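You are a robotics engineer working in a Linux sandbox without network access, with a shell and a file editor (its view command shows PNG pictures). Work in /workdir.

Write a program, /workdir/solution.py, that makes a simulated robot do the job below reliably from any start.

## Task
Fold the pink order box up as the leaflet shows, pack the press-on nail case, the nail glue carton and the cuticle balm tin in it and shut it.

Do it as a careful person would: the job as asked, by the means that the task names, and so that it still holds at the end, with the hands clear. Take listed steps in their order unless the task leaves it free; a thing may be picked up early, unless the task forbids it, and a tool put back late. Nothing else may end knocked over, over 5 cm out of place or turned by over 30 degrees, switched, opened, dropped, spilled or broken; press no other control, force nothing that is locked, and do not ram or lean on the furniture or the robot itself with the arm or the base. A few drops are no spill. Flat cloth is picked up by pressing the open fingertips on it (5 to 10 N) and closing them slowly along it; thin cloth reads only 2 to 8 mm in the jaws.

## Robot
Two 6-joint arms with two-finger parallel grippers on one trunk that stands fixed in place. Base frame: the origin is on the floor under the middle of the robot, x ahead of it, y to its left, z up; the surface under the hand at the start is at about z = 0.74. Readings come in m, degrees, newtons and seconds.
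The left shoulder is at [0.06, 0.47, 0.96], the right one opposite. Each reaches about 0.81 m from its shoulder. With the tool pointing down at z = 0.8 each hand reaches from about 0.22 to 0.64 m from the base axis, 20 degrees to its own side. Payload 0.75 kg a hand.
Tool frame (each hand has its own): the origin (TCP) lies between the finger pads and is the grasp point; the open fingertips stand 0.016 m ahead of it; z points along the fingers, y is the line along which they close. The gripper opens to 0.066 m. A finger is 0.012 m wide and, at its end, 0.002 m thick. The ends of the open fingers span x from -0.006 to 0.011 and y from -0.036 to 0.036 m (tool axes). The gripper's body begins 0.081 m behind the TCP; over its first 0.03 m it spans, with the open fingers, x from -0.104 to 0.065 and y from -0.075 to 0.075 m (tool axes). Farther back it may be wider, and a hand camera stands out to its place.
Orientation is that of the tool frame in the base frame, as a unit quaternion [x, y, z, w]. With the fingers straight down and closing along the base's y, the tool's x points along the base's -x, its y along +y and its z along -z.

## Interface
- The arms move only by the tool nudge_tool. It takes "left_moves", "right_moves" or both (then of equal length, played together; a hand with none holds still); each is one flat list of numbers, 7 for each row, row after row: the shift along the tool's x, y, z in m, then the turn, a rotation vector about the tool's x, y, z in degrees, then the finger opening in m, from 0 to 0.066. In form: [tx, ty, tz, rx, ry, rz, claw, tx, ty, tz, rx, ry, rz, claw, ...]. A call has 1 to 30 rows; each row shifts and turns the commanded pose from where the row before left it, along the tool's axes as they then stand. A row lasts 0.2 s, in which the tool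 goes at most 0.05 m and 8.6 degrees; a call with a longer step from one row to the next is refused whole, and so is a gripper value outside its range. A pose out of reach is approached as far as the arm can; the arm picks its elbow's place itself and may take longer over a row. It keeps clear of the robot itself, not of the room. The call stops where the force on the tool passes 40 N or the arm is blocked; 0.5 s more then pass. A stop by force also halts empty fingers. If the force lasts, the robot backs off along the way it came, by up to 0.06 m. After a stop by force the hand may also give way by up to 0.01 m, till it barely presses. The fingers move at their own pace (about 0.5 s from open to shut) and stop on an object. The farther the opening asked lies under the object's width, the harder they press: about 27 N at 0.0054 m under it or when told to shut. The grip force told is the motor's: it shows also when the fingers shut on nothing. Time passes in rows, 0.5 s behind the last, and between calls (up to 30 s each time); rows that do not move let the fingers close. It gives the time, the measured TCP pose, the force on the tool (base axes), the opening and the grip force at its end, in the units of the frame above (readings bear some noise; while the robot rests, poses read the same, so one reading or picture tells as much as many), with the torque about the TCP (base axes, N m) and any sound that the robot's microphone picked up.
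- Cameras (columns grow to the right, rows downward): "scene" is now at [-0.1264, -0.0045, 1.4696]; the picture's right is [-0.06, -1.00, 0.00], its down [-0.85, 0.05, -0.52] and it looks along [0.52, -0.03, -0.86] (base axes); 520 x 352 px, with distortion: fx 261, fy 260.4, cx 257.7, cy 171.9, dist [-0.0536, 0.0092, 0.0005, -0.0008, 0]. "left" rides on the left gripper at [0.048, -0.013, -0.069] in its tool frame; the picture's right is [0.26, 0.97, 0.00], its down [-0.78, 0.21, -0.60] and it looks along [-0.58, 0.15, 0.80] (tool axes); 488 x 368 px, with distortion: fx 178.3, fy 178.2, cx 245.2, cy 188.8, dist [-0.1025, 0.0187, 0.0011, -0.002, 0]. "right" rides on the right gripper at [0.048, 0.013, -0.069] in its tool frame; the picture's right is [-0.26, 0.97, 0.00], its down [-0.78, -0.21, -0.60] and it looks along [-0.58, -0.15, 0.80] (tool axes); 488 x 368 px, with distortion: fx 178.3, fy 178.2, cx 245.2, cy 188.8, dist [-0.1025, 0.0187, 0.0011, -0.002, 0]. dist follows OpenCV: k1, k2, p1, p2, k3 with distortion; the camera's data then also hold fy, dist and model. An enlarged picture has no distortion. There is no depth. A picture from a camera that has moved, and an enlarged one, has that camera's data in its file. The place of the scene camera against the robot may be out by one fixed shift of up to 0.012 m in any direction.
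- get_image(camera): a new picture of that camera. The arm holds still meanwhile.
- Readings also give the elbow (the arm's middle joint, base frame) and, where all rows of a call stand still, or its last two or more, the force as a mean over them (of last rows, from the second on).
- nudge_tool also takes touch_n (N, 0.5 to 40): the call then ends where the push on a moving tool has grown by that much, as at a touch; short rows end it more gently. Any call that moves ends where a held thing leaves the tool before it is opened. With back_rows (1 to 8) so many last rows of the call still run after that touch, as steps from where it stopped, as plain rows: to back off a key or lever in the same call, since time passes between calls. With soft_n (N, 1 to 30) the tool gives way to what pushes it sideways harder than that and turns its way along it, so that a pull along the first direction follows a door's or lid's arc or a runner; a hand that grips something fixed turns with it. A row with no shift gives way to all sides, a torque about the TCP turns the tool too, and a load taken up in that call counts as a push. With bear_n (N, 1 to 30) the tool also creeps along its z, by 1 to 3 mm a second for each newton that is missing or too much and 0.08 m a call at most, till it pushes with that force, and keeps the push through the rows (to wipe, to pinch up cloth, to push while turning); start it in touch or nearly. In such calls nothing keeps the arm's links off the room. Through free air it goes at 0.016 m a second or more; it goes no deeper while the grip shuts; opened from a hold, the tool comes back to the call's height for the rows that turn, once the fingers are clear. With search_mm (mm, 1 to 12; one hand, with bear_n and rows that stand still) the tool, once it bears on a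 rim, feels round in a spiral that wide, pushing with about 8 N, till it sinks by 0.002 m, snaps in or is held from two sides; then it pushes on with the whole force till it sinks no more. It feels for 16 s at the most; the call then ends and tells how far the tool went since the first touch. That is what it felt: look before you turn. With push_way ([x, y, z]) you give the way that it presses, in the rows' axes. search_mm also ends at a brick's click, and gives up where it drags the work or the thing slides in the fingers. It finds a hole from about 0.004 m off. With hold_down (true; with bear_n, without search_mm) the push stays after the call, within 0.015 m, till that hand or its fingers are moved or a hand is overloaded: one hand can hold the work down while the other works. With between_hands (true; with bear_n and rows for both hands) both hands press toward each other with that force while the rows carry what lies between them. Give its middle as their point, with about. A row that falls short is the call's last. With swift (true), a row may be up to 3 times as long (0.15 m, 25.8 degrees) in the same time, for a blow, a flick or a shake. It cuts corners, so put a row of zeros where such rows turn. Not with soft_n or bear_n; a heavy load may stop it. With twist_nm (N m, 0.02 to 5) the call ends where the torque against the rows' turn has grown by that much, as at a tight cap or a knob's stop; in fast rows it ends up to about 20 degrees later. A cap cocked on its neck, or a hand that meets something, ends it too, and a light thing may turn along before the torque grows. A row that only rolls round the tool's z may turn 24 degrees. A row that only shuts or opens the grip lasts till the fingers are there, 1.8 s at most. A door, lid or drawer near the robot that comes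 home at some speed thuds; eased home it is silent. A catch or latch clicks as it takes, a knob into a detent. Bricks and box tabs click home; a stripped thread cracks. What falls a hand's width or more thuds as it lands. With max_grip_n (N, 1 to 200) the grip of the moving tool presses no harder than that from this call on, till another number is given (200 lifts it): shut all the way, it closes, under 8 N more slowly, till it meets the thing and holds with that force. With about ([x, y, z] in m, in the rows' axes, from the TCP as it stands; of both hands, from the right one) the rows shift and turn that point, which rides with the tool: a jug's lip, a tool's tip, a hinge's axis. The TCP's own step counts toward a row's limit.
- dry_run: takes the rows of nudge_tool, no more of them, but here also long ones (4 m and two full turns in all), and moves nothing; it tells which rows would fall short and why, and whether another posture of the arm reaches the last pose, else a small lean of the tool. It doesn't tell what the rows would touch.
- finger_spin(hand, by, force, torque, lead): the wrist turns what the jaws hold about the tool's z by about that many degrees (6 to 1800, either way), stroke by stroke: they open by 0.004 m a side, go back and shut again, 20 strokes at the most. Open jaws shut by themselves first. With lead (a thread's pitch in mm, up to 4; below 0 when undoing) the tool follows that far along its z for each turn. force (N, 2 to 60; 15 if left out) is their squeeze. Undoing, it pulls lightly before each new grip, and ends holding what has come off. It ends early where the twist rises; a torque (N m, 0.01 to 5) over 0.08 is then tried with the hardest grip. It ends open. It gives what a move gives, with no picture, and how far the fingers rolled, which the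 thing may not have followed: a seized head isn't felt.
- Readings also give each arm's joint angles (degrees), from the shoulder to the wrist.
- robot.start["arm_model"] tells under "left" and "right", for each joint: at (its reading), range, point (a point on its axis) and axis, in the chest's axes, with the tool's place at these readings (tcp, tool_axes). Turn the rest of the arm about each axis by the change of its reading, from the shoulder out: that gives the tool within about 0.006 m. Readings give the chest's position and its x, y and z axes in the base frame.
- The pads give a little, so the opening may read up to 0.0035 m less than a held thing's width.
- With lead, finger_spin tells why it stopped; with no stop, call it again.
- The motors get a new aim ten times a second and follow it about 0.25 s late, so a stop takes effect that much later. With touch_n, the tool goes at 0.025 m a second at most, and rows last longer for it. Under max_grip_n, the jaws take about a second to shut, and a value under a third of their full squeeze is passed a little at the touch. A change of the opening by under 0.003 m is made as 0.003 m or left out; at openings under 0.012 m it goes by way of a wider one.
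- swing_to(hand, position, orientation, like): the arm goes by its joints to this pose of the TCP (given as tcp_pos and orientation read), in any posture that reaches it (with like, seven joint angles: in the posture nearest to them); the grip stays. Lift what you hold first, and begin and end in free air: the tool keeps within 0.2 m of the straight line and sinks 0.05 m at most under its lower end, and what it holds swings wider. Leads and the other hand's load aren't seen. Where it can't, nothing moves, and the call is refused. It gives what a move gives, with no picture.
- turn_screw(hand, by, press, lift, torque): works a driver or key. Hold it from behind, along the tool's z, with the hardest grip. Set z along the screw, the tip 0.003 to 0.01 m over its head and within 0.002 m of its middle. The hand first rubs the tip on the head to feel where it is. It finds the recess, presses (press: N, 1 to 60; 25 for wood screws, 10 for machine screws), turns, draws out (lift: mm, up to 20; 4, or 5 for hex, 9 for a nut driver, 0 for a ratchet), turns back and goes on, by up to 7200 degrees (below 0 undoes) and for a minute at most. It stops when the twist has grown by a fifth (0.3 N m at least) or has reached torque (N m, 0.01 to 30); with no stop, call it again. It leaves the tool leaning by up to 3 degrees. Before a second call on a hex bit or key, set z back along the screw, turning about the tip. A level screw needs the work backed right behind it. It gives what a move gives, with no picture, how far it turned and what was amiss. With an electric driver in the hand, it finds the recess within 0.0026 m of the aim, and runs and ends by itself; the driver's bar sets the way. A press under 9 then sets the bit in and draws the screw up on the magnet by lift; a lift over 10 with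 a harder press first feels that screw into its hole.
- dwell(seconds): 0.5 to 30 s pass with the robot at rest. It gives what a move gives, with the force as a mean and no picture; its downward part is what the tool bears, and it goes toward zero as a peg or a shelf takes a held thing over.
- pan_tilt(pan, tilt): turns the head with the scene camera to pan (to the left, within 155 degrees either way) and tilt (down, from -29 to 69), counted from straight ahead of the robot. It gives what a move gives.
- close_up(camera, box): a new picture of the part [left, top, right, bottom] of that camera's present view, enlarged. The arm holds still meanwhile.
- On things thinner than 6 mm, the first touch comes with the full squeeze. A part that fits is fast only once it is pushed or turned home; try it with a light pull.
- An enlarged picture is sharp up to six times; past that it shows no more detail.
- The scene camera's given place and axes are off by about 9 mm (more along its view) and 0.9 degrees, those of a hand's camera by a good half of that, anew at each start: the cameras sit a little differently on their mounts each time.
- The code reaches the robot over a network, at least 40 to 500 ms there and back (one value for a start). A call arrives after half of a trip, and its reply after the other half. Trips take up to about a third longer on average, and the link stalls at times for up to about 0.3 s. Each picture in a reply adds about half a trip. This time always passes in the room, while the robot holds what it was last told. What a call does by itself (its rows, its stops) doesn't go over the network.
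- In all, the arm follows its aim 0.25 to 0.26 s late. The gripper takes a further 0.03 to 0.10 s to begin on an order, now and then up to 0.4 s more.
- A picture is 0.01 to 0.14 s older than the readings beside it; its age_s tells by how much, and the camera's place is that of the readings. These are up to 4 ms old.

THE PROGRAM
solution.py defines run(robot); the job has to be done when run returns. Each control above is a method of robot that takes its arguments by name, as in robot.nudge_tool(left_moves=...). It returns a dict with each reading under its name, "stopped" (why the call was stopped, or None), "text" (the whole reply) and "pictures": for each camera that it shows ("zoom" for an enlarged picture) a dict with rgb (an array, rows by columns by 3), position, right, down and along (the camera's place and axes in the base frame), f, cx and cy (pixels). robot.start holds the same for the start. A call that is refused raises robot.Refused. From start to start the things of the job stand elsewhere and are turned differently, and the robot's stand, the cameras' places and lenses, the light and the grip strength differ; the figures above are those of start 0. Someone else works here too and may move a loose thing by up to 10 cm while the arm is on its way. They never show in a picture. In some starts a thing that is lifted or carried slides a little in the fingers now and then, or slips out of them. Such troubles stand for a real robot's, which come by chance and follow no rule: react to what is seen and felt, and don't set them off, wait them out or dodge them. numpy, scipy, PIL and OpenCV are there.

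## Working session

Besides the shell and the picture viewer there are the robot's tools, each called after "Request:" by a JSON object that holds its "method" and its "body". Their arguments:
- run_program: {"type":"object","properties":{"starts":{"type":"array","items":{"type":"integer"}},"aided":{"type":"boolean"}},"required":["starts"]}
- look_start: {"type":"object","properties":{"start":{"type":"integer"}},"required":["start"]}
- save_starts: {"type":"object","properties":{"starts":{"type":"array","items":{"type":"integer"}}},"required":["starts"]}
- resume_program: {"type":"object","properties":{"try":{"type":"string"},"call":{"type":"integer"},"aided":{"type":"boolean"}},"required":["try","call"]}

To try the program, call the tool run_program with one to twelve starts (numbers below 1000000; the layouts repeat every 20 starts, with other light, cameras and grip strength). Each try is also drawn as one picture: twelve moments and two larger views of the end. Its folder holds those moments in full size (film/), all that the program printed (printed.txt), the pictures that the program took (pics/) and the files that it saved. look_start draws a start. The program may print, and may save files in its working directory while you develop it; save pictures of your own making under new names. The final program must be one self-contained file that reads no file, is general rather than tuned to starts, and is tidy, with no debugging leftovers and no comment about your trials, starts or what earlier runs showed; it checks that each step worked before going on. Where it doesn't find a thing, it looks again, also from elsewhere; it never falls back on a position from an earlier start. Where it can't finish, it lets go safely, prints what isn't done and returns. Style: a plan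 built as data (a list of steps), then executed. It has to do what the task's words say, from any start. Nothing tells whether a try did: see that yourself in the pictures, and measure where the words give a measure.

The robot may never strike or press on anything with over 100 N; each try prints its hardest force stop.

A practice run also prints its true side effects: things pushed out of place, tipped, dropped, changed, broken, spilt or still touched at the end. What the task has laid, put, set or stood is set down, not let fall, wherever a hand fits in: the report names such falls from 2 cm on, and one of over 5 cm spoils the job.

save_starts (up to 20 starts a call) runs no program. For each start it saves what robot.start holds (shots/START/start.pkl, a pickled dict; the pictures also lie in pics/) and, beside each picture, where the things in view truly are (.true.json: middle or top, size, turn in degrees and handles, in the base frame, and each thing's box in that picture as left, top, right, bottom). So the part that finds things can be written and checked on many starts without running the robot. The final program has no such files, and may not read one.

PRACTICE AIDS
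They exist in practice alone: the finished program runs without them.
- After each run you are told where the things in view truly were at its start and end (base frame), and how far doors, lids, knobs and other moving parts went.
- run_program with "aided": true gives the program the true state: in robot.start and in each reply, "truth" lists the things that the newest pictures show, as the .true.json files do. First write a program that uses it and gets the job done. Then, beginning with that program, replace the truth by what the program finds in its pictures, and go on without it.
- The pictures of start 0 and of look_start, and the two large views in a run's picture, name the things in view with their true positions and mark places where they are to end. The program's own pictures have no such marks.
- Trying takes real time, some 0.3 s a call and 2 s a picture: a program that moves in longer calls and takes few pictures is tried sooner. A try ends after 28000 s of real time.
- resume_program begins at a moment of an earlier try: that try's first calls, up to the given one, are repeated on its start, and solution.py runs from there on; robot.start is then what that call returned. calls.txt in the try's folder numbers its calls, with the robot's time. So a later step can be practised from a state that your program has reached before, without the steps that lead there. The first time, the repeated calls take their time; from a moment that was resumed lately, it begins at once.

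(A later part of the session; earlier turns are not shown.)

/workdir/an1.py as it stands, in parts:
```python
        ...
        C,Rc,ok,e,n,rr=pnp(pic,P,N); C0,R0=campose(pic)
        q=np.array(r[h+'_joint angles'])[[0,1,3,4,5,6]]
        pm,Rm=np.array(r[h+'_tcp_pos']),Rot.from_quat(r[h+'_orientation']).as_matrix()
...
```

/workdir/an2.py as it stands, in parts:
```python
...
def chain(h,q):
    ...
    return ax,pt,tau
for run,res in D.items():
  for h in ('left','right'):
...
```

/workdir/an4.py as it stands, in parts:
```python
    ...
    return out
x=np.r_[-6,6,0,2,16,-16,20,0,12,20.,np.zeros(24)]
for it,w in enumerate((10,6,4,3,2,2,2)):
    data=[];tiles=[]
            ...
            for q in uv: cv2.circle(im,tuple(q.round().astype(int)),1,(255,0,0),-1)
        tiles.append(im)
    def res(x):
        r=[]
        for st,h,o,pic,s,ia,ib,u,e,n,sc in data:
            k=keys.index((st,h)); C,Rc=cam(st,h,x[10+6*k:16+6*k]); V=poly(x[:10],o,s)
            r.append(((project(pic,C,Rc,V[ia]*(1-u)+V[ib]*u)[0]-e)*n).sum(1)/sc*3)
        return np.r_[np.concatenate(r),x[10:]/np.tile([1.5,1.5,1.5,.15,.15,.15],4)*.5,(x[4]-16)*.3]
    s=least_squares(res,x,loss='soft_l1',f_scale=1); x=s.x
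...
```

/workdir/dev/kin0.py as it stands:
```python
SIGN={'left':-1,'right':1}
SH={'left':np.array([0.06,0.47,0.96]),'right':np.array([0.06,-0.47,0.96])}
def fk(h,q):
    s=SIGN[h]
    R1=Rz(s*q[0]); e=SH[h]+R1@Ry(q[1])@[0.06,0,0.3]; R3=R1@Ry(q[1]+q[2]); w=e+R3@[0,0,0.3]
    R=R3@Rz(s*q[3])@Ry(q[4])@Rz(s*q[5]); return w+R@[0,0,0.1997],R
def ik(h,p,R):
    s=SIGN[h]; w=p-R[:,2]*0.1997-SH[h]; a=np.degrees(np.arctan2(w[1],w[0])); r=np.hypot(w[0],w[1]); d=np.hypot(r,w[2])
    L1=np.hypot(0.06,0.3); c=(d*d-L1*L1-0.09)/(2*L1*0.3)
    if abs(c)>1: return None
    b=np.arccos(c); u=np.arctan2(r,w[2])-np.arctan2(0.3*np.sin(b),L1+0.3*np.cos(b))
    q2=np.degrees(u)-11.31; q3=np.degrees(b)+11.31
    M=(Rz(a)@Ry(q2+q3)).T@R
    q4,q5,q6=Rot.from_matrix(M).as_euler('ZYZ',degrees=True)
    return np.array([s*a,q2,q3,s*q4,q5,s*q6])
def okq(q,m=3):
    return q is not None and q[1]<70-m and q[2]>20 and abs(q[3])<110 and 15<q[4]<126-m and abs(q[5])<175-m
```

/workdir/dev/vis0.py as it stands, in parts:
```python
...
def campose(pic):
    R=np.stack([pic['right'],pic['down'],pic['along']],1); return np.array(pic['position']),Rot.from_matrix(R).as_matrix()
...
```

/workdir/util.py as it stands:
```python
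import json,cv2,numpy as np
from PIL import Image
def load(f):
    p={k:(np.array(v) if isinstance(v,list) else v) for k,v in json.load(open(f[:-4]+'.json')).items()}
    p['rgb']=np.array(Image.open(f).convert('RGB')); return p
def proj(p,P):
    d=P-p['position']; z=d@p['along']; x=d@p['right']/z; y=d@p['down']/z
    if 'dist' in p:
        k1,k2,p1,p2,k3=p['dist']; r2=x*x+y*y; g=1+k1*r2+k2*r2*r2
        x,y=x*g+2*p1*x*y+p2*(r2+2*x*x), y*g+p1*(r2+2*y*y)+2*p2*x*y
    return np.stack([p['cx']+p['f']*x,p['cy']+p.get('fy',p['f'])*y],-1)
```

View /workdir/v/a.png

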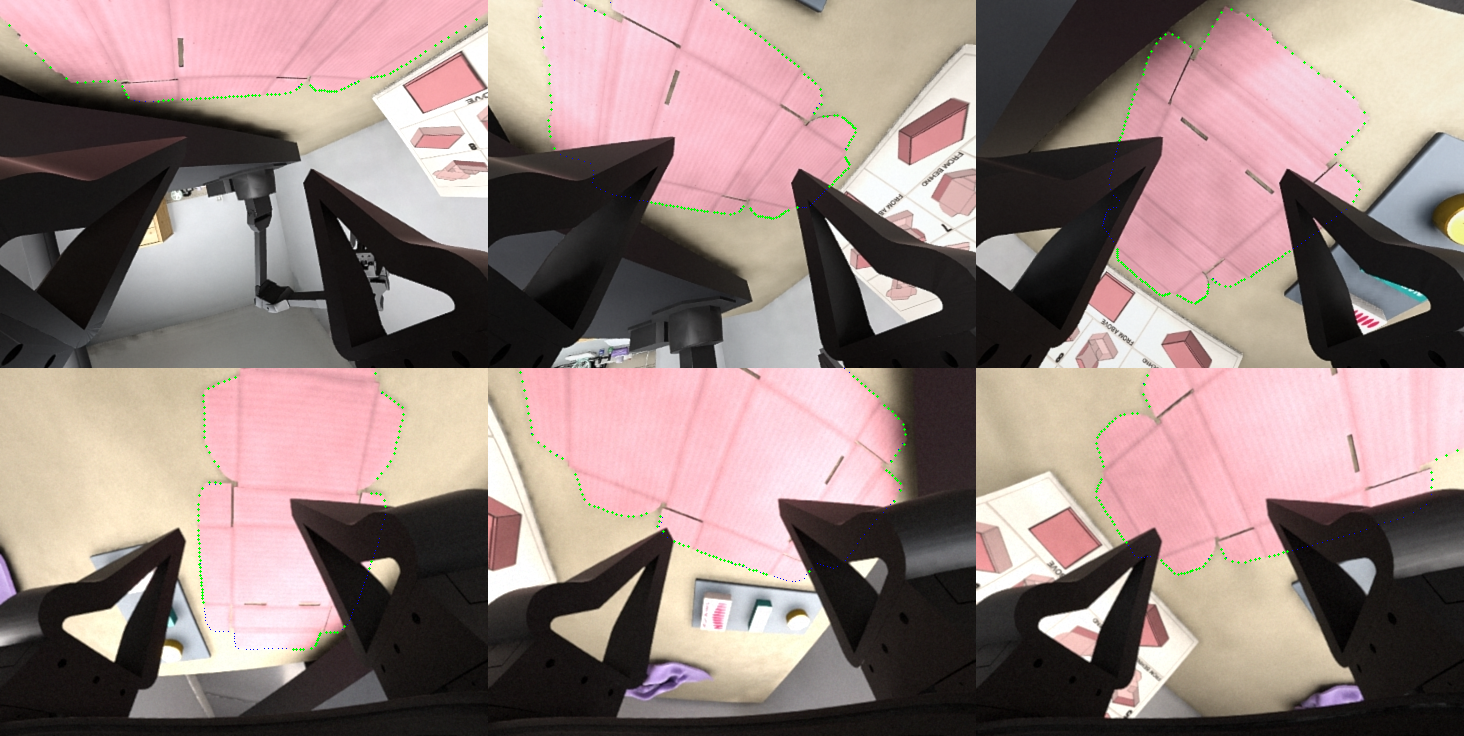

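```bash
cd /workdir; sed -i 's/x=np.r_\[-6,6,0,2,16,-16,20,0,12,20.,np.zeros(24)\]/x=np.r_[-1,9,-0.1,1.3,15.5,-12,17,2.9,14.2,15.2,np.zeros(24)]/; s/enumerate((10,6,4,3,2,2,2))/enumerate((5,4,3,2,2,2))/; s/tiles.append(im)/tiles.append(im[:368])/' an4.py; python3 an4.py | tail -6
python3 - <<'EOF'
import pickle,numpy as np
from scipy.spatial.transform import Rotation as Rot
for i in (0,5,19,7):
    s=pickle.load(open(f'/workdir/shots/{i}/start.pkl','rb'))
    for h in ('left','right'):
        m=s['arm_model'][h]; R=np.array(m['tool_axes']).T; p=np.array(s[h+'_tcp_pos']); pic=s['pictures'][h]
        print(i,h,(R.T@(pic['position']-p)*1e3).round(1),Rot.from_matrix(R.T@np.stack([pic['right'],pic['down'],pic['along']],1)).as_rotvec().round(4),pic['f'],pic['cx'],pic['cy'],pic['dist'])
EOF
```

```text
19 left [ 47.5947 -12.5794 -68.9472] [0.6139 0.8187 0.4424] [-0.5442 -0.4179  1.2641]
19 right [ 47.8022  12.6896 -68.9059] [0.5331 0.6484 0.3076] [-0.4482 -0.5824  1.7591]
5 left [ 47.5203 -12.6429 -68.7315] [0.4973 0.6744 0.3909] [-0.5434 -0.4185  1.2646]
5 right [ 49.1149  13.3196 -67.9207] [0.537  0.4399 0.3692] [-0.4475 -0.5831  1.7601]
[ -0.81   9.04  -0.16   1.26  15.34 -11.71  16.77   2.83  13.91  15.36] 0.10107559714656052
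[ -0.88   9.02  -0.12   1.34  15.49 -11.86  30.28   2.92  14.12  15.33] 0.10081493975009853
0 left [ 47.1 -11.8 -69. ] [-0.5436 -0.4201  1.2643] 178.3 245.2 188.8 [-0.1025  0.0187  0.0011 -0.002   0.    ]
0 right [ 48.2  12.2 -68.9] [-0.4485 -0.5844  1.7591] 178.3 245.2 188.8 [-0.1025  0.0187  0.0011 -0.002   0.    ]
5 left [ 47.5 -13.3 -68.9] [-0.5423 -0.4185  1.2641] 178.3 245.2 188.8 [-0.1025  0.0187  0.0011 -0.002   0.    ]
5 right [ 49.7  14.  -67.6] [-0.4469 -0.5829  1.7588] 178.3 245.2 188.8 [-0.1025  0.0187  0.0011 -0.002   0.    ]
19 left [ 46.9 -13.  -69.1] [-0.5449 -0.4178  1.2643] 178.3 245.2 188.8 [-0.1025  0.0187  0.0011 -0.002   0.    ]
19 right [ 48.4  13.3 -68.9] [-0.4491 -0.5816  1.7598] 178.3 245.2 188.8 [-0.1025  0.0187  0.0011 -0.002   0.    ]
7 left [ 48.  -11.8 -69. ] [-0.5439 -0.4198  1.2654] 178.3 245.2 188.8 [-0.1025  0.0187  0.0011 -0.002   0.    ]
7 right [ 47.9  11.8 -68.9] [-0.4483 -0.5839  1.7604] 178.3 245.2 188.8 [-0.1025  0.0187  0.0011 -0.002   0.    ]Traceback (most recent call last):
  File "/workdir/an4.py", line 40, in <module>
    V=poly(x[:10],o,s); S=sil(pic,C,Rc,V,s); A=np.array([[a,b,u] for a,b,u in S]); ia,ib,u=A[:,0].astype(int),A[:,1].astype(int),A[:,2:]
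                                                                                           ~^^^^^
IndexError: too many indices for array: array is 1-dimensional, but 2 were indexed
```

View /workdir/v/a.png

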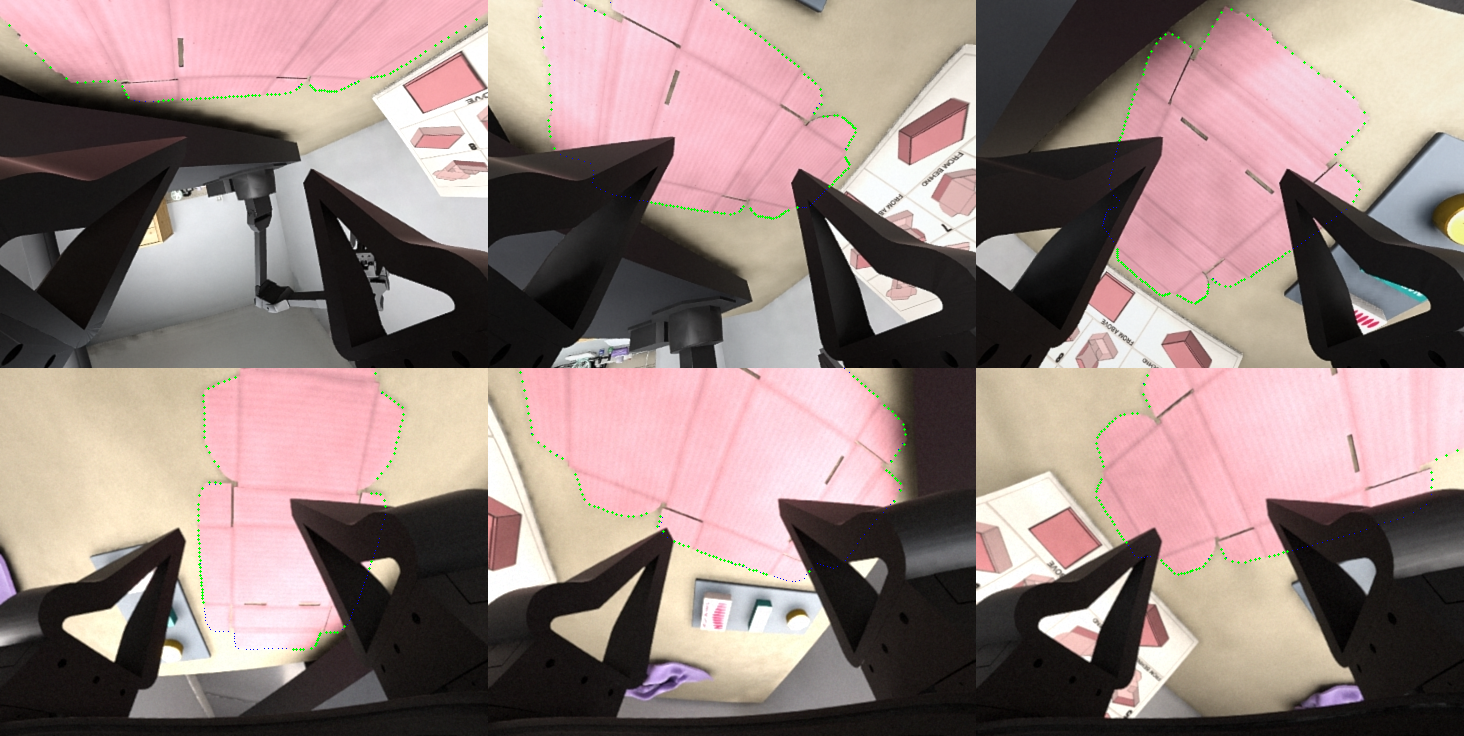

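```bash
cd /workdir; sed -i 's/,(x\[4\]-16)\*.3\]/,(x[4]-16)*.3,(x[6]-17)*.3]/' an4.py; python3 an4.py | tail -5
python3 - <<'EOF'
import pickle
exec(open('/workdir/dev/lib1.py').read()); exec(open('/workdir/dev/kin0.py').read()); exec(open('/workdir/dev/vis0.py').read())
for st in ('19','5'):
    b,log=pickle.load(open(f'/workdir/runs/006_start{st}/log.pkl','rb'))
    for h in ('left','right'):
        A=[];y=[]
        for _,p,R,r,pic in [l for l in log if l[0]==h]:
            pm,Rm=np.array(r[h+'_tcp_pos']),Rot.from_quat(r[h+'_orientation']).as_matrix(); C0,R0=campose(pic)
            A.append(np.hstack([Rm,np.eye(3)])); y.append((C0-pm)*1e3)
        A=np.vstack(A); y=np.concatenate(y); x=np.linalg.lstsq(A,y,rcond=None)[0]; print(st,h,x.round(2),(y-A@x).reshape(-1,3).std(0).round(2))
EOF
```

```text
[ -0.92   8.98  -0.15   1.29  15.48 -11.88  17.05   2.88  14.05  15.33] 0.10210576343722481
[[ 0.01  0.67 -0.27  0.41  0.33  0.13]
 [-1.29 -0.54 -0.72  0.04 -0.11  0.29]
 [ 0.08 -0.67  1.34 -0.04 -0.07 -0.73]
 [ 1.12  0.19  0.08 -0.02  0.03  0.  ]]
19 left [ 47.82 -12.69 -69.55   0.96  -0.34  -0.59] [0.28 0.34 0.31]
19 right [ 47.73  12.6  -69.25  -0.56   0.44  -0.26] [0.4  0.31 0.31]
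5 left [ 47.81 -12.71 -69.39   0.6   -0.72  -0.43] [0.29 0.3  0.37]
5 right [ 49.24  13.04 -68.    -0.02   0.68  -0.05] [0.31 0.33 0.21]
```

View /workdir/v/a.png

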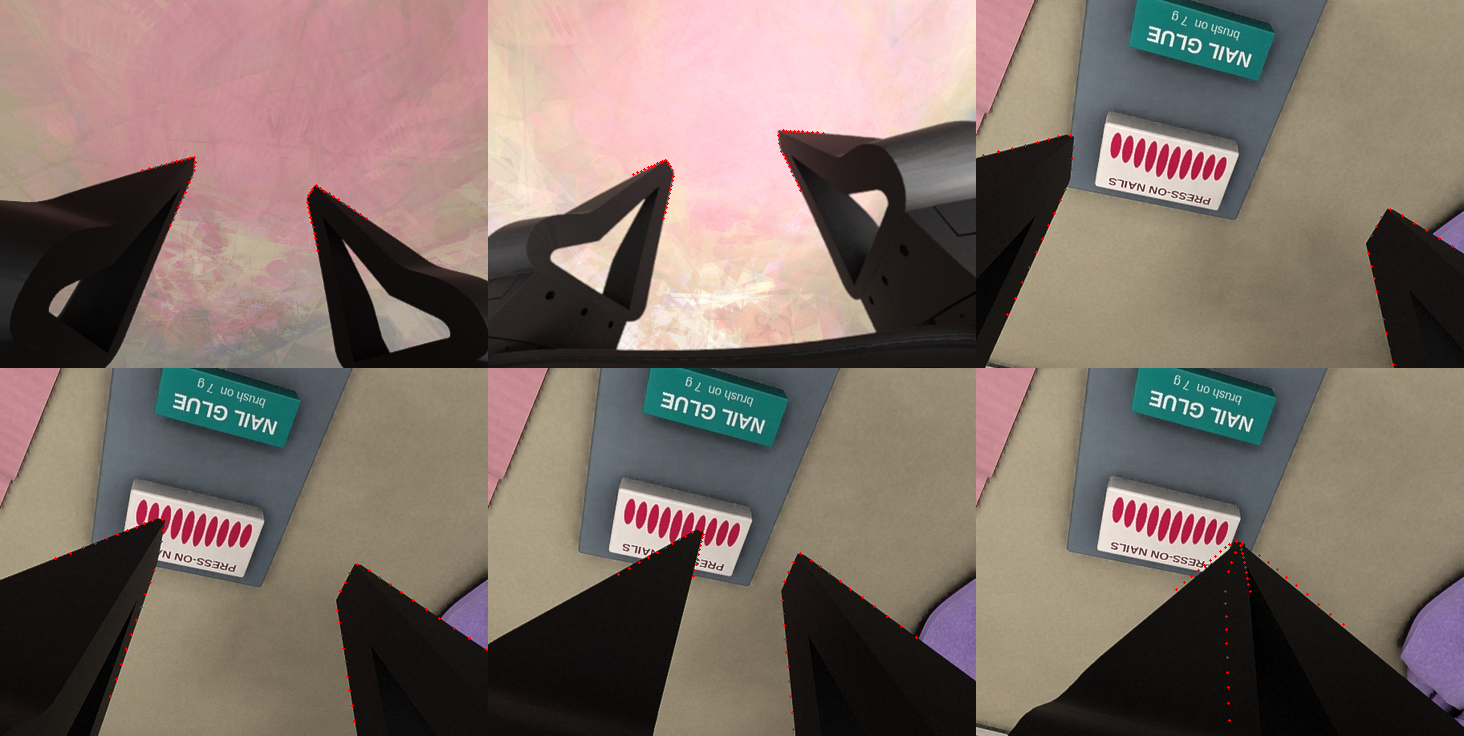

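```bash
cd /workdir
python3 - <<'EOF'
import pickle
exec(open('/workdir/an2.py').read().split('for run,res')[0])
import matplotlib; matplotlib.use('Agg')
import matplotlib.pyplot as plt
fig,ax=plt.subplots(2,6,figsize=(16,5))
for st,mk in (('19','o'),('5','x')):
    b,log=pickle.load(open(f'/workdir/runs/006_start{st}/log.pkl','rb'))
    for i,h in enumerate(('left','right')):
        L=[l for l in log if l[0]==h]; Q=np.array([ik(h,l[1],l[2]) for l in L]); M=np.array([np.array(l[3][h+'_joint angles'])[[0,1,3,4,5,6]] for l in L])
        for j in range(6): ax[i,j].plot(np.diff(Q[:,j]),(M-Q)[1:,j],mk,ms=3); ax[i,j].grid(True); ax[i,j].set_ylim(-2.5,2.5)
plt.tight_layout(); plt.savefig('/workdir/v/a.png',dpi=80)
EOF
```

```text
Traceback (most recent call last):
  File "<stdin>", line 3, in <module>
ModuleNotFoundError: No module named 'matplotlib'
```

```bash
cd /workdir; python3 - <<'EOF'
import pickle
exec(open('/workdir/an2.py').read().split('for run,res')[0])
for st in ('19','5'):
    b,log=pickle.load(open(f'/workdir/runs/006_start{st}/log.pkl','rb'))
    for i,h in enumerate(('left','right')):
        if (st,h)==('5','left'): continue
        L=[l for l in log if l[0]==h]; Q=np.array([ik(h,l[1],l[2]) for l in L]); M=np.array([np.array(l[3][h+'_joint angles'])[[0,1,3,4,5,6]] for l in L])
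        tau=np.array([chain(h,q)[2] for q in M])
        s=''
        for j in range(6):
            d=np.diff(Q[:,j]); e=(M-Q)[1:,j]; k=abs(d)>2
            A=np.stack([np.sign(d),np.ones(len(d))],1)[k]; x=np.linalg.lstsq(A,e[k],rcond=None)[0]
            s+=f' | lag {x[0]:.2f} bias {x[1]:.2f} sd {np.std(e[k]-A@x):.2f}'
        print(st,h,s)
EOF
```

```text
19 left  | lag -0.12 bias -0.15 sd 0.15 | lag -0.51 bias 0.82 sd 0.65 | lag -0.20 bias -0.47 sd 1.21 | lag -0.40 bias -0.67 sd 0.35 | lag -0.10 bias 0.47 sd 0.64 | lag 0.08 bias 0.08 sd 0.46
19 right  | lag -0.01 bias 0.03 sd 0.13 | lag -0.93 bias 0.43 sd 0.23 | lag -0.53 bias -0.17 sd 0.37 | lag -0.31 bias 0.24 sd 0.37 | lag -0.31 bias 0.12 sd 0.21 | lag -0.12 bias -0.12 sd 0.30
5 right  | lag -0.05 bias 0.05 sd 0.09 | lag -0.67 bias 0.49 sd 0.27 | lag -0.46 bias -0.31 sd 0.30 | lag -0.21 bias 0.08 sd 0.23 | lag -0.24 bias 0.25 sd 0.21 | lag -0.12 bias -0.12 sd 0.16
```

```bash
cd /workdir
cat > dev/core.py <<'EOF'
import cv2
import numpy as np
from scipy.ndimage import map_coordinates
from scipy.optimize import least_squares
from scipy.spatial.transform import Rotation

# Lengths are in millimetres and angles in degrees; only the calls to the robot use metres.
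TABLE_Z = 740.0
OPEN = 66.0
HANDS = ("left", "right")


class Trouble(Exception):
    """A step could not be done."""


# ---------------------------------------------------------------- geometry

def rot_x(a):
    c, s = np.cos(np.radians(a)), np.sin(np.radians(a))
    return np.array([[1, 0, 0], [0, c, -s], [0, s, c]])


def rot_y(a):
    c, s = np.cos(np.radians(a)), np.sin(np.radians(a))
    return np.array([[c, 0, s], [0, 1, 0], [-s, 0, c]])


def rot_z(a):
    c, s = np.cos(np.radians(a)), np.sin(np.radians(a))
    return np.array([[c, -s, 0], [s, c, 0], [0, 0, 1]])


def rot_vec(v):
    return cv2.Rodrigues(np.radians(np.asarray(v, float)))[0]


def turn_of(R):
    return Rotation.from_matrix(R).as_rotvec(degrees=True)


def pose(p=(0, 0, 0), R=np.eye(3)):
    T = np.eye(4)
    T[:3, :3], T[:3, 3] = R, p
    return T


def inverse(T):
    return pose(-T[:3, :3].T @ T[:3, 3], T[:3, :3].T)


def carry(T, points):
    return np.asarray(points, float) @ T[:3, :3].T + T[:3, 3]


def nudged(T, x):
    """T shifted by x[:3] and turned by x[3:], both in its own axes."""
    return T @ pose(x[:3], rot_vec(x[3:6]))


def blend(A, B, t):
    return pose(A[:3, 3] * (1 - t) + B[:3, 3] * t, A[:3, :3] @ rot_vec(t * turn_of(A[:3, :3].T @ B[:3, :3])))


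def wrap(a):
    return (a + 180.0) % 360.0 - 180.0


def aim(azimuth, tilt, spin=0.0):
    """Fingers leaning by tilt toward azimuth; at spin 0 the jaws close level and the hand camera is below."""
    return rot_z(azimuth) @ rot_y(180 - tilt) @ rot_z(spin)


# ---------------------------------------------------------------- arms

UPPER_ARM, ELBOW_SET, FOREARM, WRIST_TO_TCP = np.hypot(60.0, 300.0), np.degrees(np.arctan2(60, 300)), 300.0, 199.7
JOINT_LAG = np.array([0.05, 0.7, 0.45, 0.25, 0.25, 0.1])
JOINT_SAG = np.array([0.0, 0.45, -0.25, 0.0, 0.15, 0.0])
CAMERA_MOUNT = {"left": pose([47.8, -12.7, -69.3], rot_vec([-31.16, -23.98, 72.44])),
                "right": pose([47.8, 12.7, -69.3], rot_vec([-25.67, -33.40, 100.81]))}


class Arm:
    """One arm: its kinematics, the errors of its joint readings and the pose it was last told."""

    def __init__(self, name):
        self.name = name
        self.shoulder = np.array([60.0, 470.0 if name == "left" else -470.0, 960.0])
        self.offset = np.zeros(6)
        self.mount = CAMERA_MOUNT[name]
        self.sag = JOINT_SAG.copy()
        self.lead = np.zeros(6)
        self.q = self.goal = self.told = None
        self.opening = self.gap = OPEN
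        self.force = np.zeros(3)

    def links(self, q):
        base = rot_z(q[0])
        elbow = self.shoulder + base @ rot_y(q[1] + ELBOW_SET)[:, 2] * UPPER_ARM
        fore = base @ rot_y(q[1] + q[2])
        wrist = elbow + fore[:, 2] * FOREARM
        R = fore @ rot_z(q[3]) @ rot_y(q[4]) @ rot_z(q[5])
        return elbow, wrist, pose(wrist + R[:, 2] * WRIST_TO_TCP, R)

    def fk(self, q):
        return self.links(q)[2]

    def ik(self, T):
        w = T[:3, 3] - T[:3, 2] * WRIST_TO_TCP - self.shoulder
        c = (w @ w - UPPER_ARM ** 2 - FOREARM ** 2) / (2 * UPPER_ARM * FOREARM)
        bend = np.arccos(np.clip(c, -1, 1))
        up = np.arctan2(np.hypot(w[0], w[1]), w[2]) - np.arctan2(FOREARM * np.sin(bend), UPPER_ARM + FOREARM * np.cos(bend))
        q = [np.degrees(np.arctan2(w[1], w[0])), np.degrees(up) - ELBOW_SET, np.degrees(bend) + ELBOW_SET]
        M = (rot_z(q[0]) @ rot_y(q[1] + q[2])).T @ T[:3, :3]
        return np.r_[q, np.degrees([np.arctan2(M[1, 2], M[0, 2]), np.arccos(np.clip(M[2, 2], -1, 1)), np.arctan2(M[2, 1], -M[2, 0])])]

    def joints_for(self, T):
        """The readings at which the tool truly is at T."""
        return self.ik(T) - self.offset

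    @staticmethod
    def slack(q):
        """Degrees left to the nearest joint limit or awkward posture."""
        return min(68 - q[1], q[1] + 60, (q[2] - 24) / 2, 160 - q[2], 120 - abs(q[3]), q[4] - 12, 122 - q[4], 170 - abs(q[5]))

    @property
    def tool(self):
        """Where the tool truly is."""
        return self.fk(self.q + self.offset)

    @property
    def target(self):
        """Where the tool was last meant to be."""
        return self.fk(self.goal + self.offset)


class Rig:
    """Both arms, moved in joint space with their friction and sag made up for."""

    def __init__(self, robot):
        self.robot = robot
        self.arms = {name: Arm(name) for name in HANDS}
        self.read(robot.start)
        for arm in self.arms.values():
            self.forget_command(arm)

    def read(self, reply):
        self.reply = reply
        for name, arm in self.arms.items():
            R = Rotation.from_quat(reply[name + "_orientation"]).as_matrix()
            arm.read_pose = pose(np.array(reply[name + "_tcp_pos"]) * 1000, R)
            arm.q = arm.ik(arm.read_pose)
            arm.gap = reply[name + "_opening"] * 1000
            arm.force = np.array(reply[name + "_force"])

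    @staticmethod
    def forget_command(arm):
        arm.told, arm.goal, arm.lead = arm.read_pose, arm.q.copy(), np.zeros(6)

    def play(self, tracks, rest=0, **options):
        """Run {hand: [(joints, opening), ...]}, one row for each; tells whether all rows ran."""
        rows = {}
        for name, track in tracks.items():
            arm, rows[name] = self.arms[name], []
            last = arm.goal
            for q, opening in list(track) + [track[-1]] * rest:
                way = q - last
                arm.lead = np.clip(arm.lead + 8 * way, -JOINT_LAG, JOINT_LAG)
                T = arm.fk(q - arm.sag + arm.lead)
                step = inverse(arm.told) @ T
                rows[name].append([*(step[:3, 3] / 1000), *turn_of(step[:3, :3]), opening / 1000])
                arm.told, last, arm.opening = T, q, opening
            arm.goal = last
        count = max(len(r) for r in rows.values())
        for name in rows:
            rows[name] += [[0, 0, 0, 0, 0, 0, rows[name][-1][6]]] * (count - len(rows[name]))
        for first in range(0, count, 30):
            moves = {name + "_moves": [float(x) for row in r[first:first + 30] for x in row] for name, r in rows.items()}
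            self.read(self.robot.nudge_tool(**moves, **options))
            if self.reply["stopped"] or "short" in self.reply["text"]:
                for name in rows:
                    self.forget_command(self.arms[name])
                return False
        return True

    def track(self, name, poses, opening=None, speed=150.0, by_joints=False):
        """Rows that lead through the given true poses at about that speed (mm a second)."""
        arm = self.arms[name]
        opening = arm.opening if opening is None else opening
        track, A, qa = [], arm.target, arm.goal
        for B in poses:
            qb = arm.joints_for(B)
            if arm.slack(qb) < -2:
                raise Trouble(f"the {name} hand cannot reach {B[:3, 3].round()}")
            if by_joints:
                count = np.max(np.abs(qb - qa) / [3, 3, 4, 5, 5, 6]) * 150 / speed
                count = max(count, np.linalg.norm(B[:3, 3] - A[:3, 3]) / (0.2 * speed), np.linalg.norm(turn_of(A[:3, :3].T @ B[:3, :3])) / 5)
            else:
                count = max(np.linalg.norm(B[:3, 3] - A[:3, 3]) / (0.2 * speed), np.linalg.norm(turn_of(A[:3, :3].T @ B[:3, :3])) / 6)
            count = int(np.ceil(count + 1e-6))
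            for t in np.arange(1, count + 1) / count:
                track.append((qa + (qb - qa) * t if by_joints else arm.joints_for(blend(A, B, t)), opening))
            A, qa = B, qb
        return track

    def move(self, name, poses, opening=None, speed=150.0, by_joints=False, rest=0, **options):
        return self.play({name: self.track(name, poses, opening, speed, by_joints)}, rest, **options)

    def settle(self, name, tolerance=1.0, tries=4):
        """In free air: trim the command until the tool is where it was meant to be."""
        arm = self.arms[name]
        for _ in range(tries):
            if np.linalg.norm(arm.tool[:3, 3] - arm.target[:3, 3]) < tolerance:
                break
            miss = arm.goal - arm.q
            lead = np.clip(arm.lead + 12 * miss, -JOINT_LAG, JOINT_LAG)
            arm.sag -= 0.8 * miss * (lead * arm.lead > 0)
            arm.lead = lead
            self.play({name: [(arm.goal, arm.opening)]}, rest=1)
EOF
cat > dev/debug.py <<'EOF'

# ---- development aids
import pickle, base64, zlib
np.set_printoptions(precision=2, suppress=True, linewidth=170)
class Spy:
    def __init__(self, robot, n=0):
        self._r, self.n, self.start, self.Refused, self.truth = robot, n, robot.start, robot.Refused, {}
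    def __getattr__(self, name):
        f = getattr(self._r, name)
        def call(**kw):
            r = f(**kw); self.n += 1
            for t in r.get('truth', []) if r.get('pictures') else []: self.truth[t['name']] = dict(t, n=self.n)
            extra = [l for l in r['text'].split('\n') if not l.startswith(('left_', 'right_', 'chest', 'head', 'time_s', 'taken', 'stops so far')) and 'joints allow' not in l]
            if extra and name not in ('close_up', 'get_image'): print('   #', self.n, extra)
            return r
        return call
    def told(self):
        out = []
        for k, t in self.truth.items():
            if t['n'] != self.n: continue
            if k == 'pink order box': out.append(f"box {t['centre']} {t['yaw']} tilt {t['tilt']}")
            elif 'now' in t and abs(t['now']) > 0.5: out.append(f"{k[15:]} {t['now']}")
        return '; '.join(out)
def checkpoint(job, label):
    robot = job.rig.robot; job.rig.robot = None; reply = job.rig.reply; job.rig.reply = None
    open(f'ck_{robot.n}.pkl', 'wb').write(pickle.dumps(flat(job)))
    job.rig.robot = robot; job.rig.reply = reply
    print('CHECKPOINT', label, 'call', robot.n)
def flat(o):
    if type(o).__module__ not in ('builtins', 'numpy') and hasattr(o, '__dict__'): return ('@', type(o).__name__, flat(o.__dict__))
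    if isinstance(o, dict): return {k: flat(v) for k, v in o.items()}
    if isinstance(o, list): return [flat(v) for v in o]
    return o
def unflat(o):
    if isinstance(o, tuple) and len(o) == 3 and isinstance(o[0], str) and o[0] == '@':
        x = object.__new__(globals()[o[1]]); x.__dict__.update(unflat(o[2])); return x
    if isinstance(o, dict): return {k: unflat(v) for k, v in o.items()}
    if isinstance(o, list): return [unflat(v) for v in o]
    return o
def restore(robot):
    job = unflat(pickle.loads(zlib.decompress(base64.b64decode(SAVED))))
    job.rig.robot = Spy(robot, SAVED_CALL); job.rig.reply = robot.start
    return job
EOF
cat > build.py <<'EOF'
"""build.py exp.py [run_dir call] : glue dev files + experiment (+ saved state) into solution.py"""
import sys,base64,zlib,os
parts=[f for f in ('dev/core.py','dev/vision.py','dev/space.py','dev/job.py') if os.path.exists(f)]
s='\n\n'.join(open(f).read() for f in parts)+open('dev/debug.py').read()
if len(sys.argv)>2:
    s+=f"SAVED_CALL={sys.argv[3]}\nSAVED='"+base64.b64encode(zlib.compress(open(f'runs/{sys.argv[2]}/ck_{sys.argv[3]}.pkl','rb').read())).decode()+"'\n"
open('solution.py','w').write(s+open(sys.argv[1]).read())
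EOF
python3 - <<'EOF'
import pickle,json,numpy as np,cv2
from util import proj
for i in range(20):
    s=pickle.load(open(f'shots/{i}/start.pkl','rb')); p=s['pictures']['scene']
    T={t['name']:t for t in json.load(open(f'shots/{i}/pics/000_scene.true.json'))['things']}
    b=T['pink order box']; a=np.radians(b['yaw']); c=np.array(b['centre']); ex=np.array([np.cos(a),np.sin(a),0]); ey=np.array([-np.sin(a),np.cos(a),0])
    def col(P):
        u,v=proj(p,P).round().astype(int); return np.median(p['rgb'][v-1:v+2,u-1:u+2].reshape(-1,3),0).astype(int)
    o=[col(c-0.03*ex),col(c+0.18*ex+0.15*ey)]+[col(np.array(T[n]['centre'])+[0,0,.008]) for n in ('cuticle balm tin','nail glue carton') if n in T]
    print(i,*o,[round((k[0]+k[2]-2*k[1])/k.mean(),2) for k in o[:2]])
EOF
```

```text
0 [220 152 161] [176 161 138] [75 58 30] [29 70 73] [np.float64(0.43), np.float64(-0.05)]
1 [246 178 189] [182 170 147] [216 180  22] [ 86 177 173] [np.float64(0.39), np.float64(-0.07)]
2 [216 155 178] [44 46 54] [255 228  55] [ 69 150 160] [np.float64(0.46), np.float64(0.12)]
3 [202 142 156] [164 155 133] [233 196  36] [ 65 152 150] [np.float64(0.44), np.float64(-0.09)]
4 [192 135 141] [136 126 102] [232 202  60] [64 98 98] [np.float64(0.4), np.float64(-0.12)]
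5 [231 162 170] [200 184 156] [119 123 128] [ 84 156 158] [np.float64(0.41), np.float64(-0.07)]
6 [162 111 123] [130 121 104] [177 150  52] [ 84 149 147] [np.float64(0.48), np.float64(-0.07)]
7 [185 125 136] [127 117  97] [176 142  17] [ 45 113 110] [np.float64(0.48), np.float64(-0.09)]
8 [201 142 151] [144 134 111] [100  78  17] [20 62 63] [np.float64(0.41), np.float64(-0.1)]
9 [209 145 160] [153 140 124] [234 197  43] [ 44 122 125] [np.float64(0.46), np.float64(-0.02)]
10 [224 161 177] [169 160 137] [220 185  19] [ 52 152 148] [np.float64(0.42), np.float64(-0.09)]
11 [255 181 175] [160 142 112] [236 194  49] [32 79 73] [np.float64(0.33), np.float64(-0.09)]
12 [182 137 160] [29 33 37] [184 165  57] [ 32 126 135] [np.float64(0.43), np.float64(0.0)]
13 [165 120 138] [31 34 40] [200 178  44] [ 80 157 165] [np.float64(0.45), np.float64(0.09)]
14 [231 164 168] [221 202 168] [128 132 134] [117 124 129] [np.float64(0.38), np.float64(-0.08)]
15 [214 144 147] [144 127 103] [170 142  55] [74 85 88] [np.float64(0.43), np.float64(-0.06)]
16 [193 134 147] [134 123 107] [232 197  41] [ 45 136 134] [np.float64(0.46), np.float64(-0.04)]
17 [183 120 120] [137 120  96] [85 92 91] [19 47 42] [np.float64(0.45), np.float64(-0.06)]
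18 [178 120 130] [148 133 114] [222 187  45] [ 49 127 126] [np.float64(0.48), np.float64(-0.03)]
19 [230 170 183] [192 187 161] [232 202  21] [101 202 200] [np.float64(0.38), np.float64(-0.12)]
```

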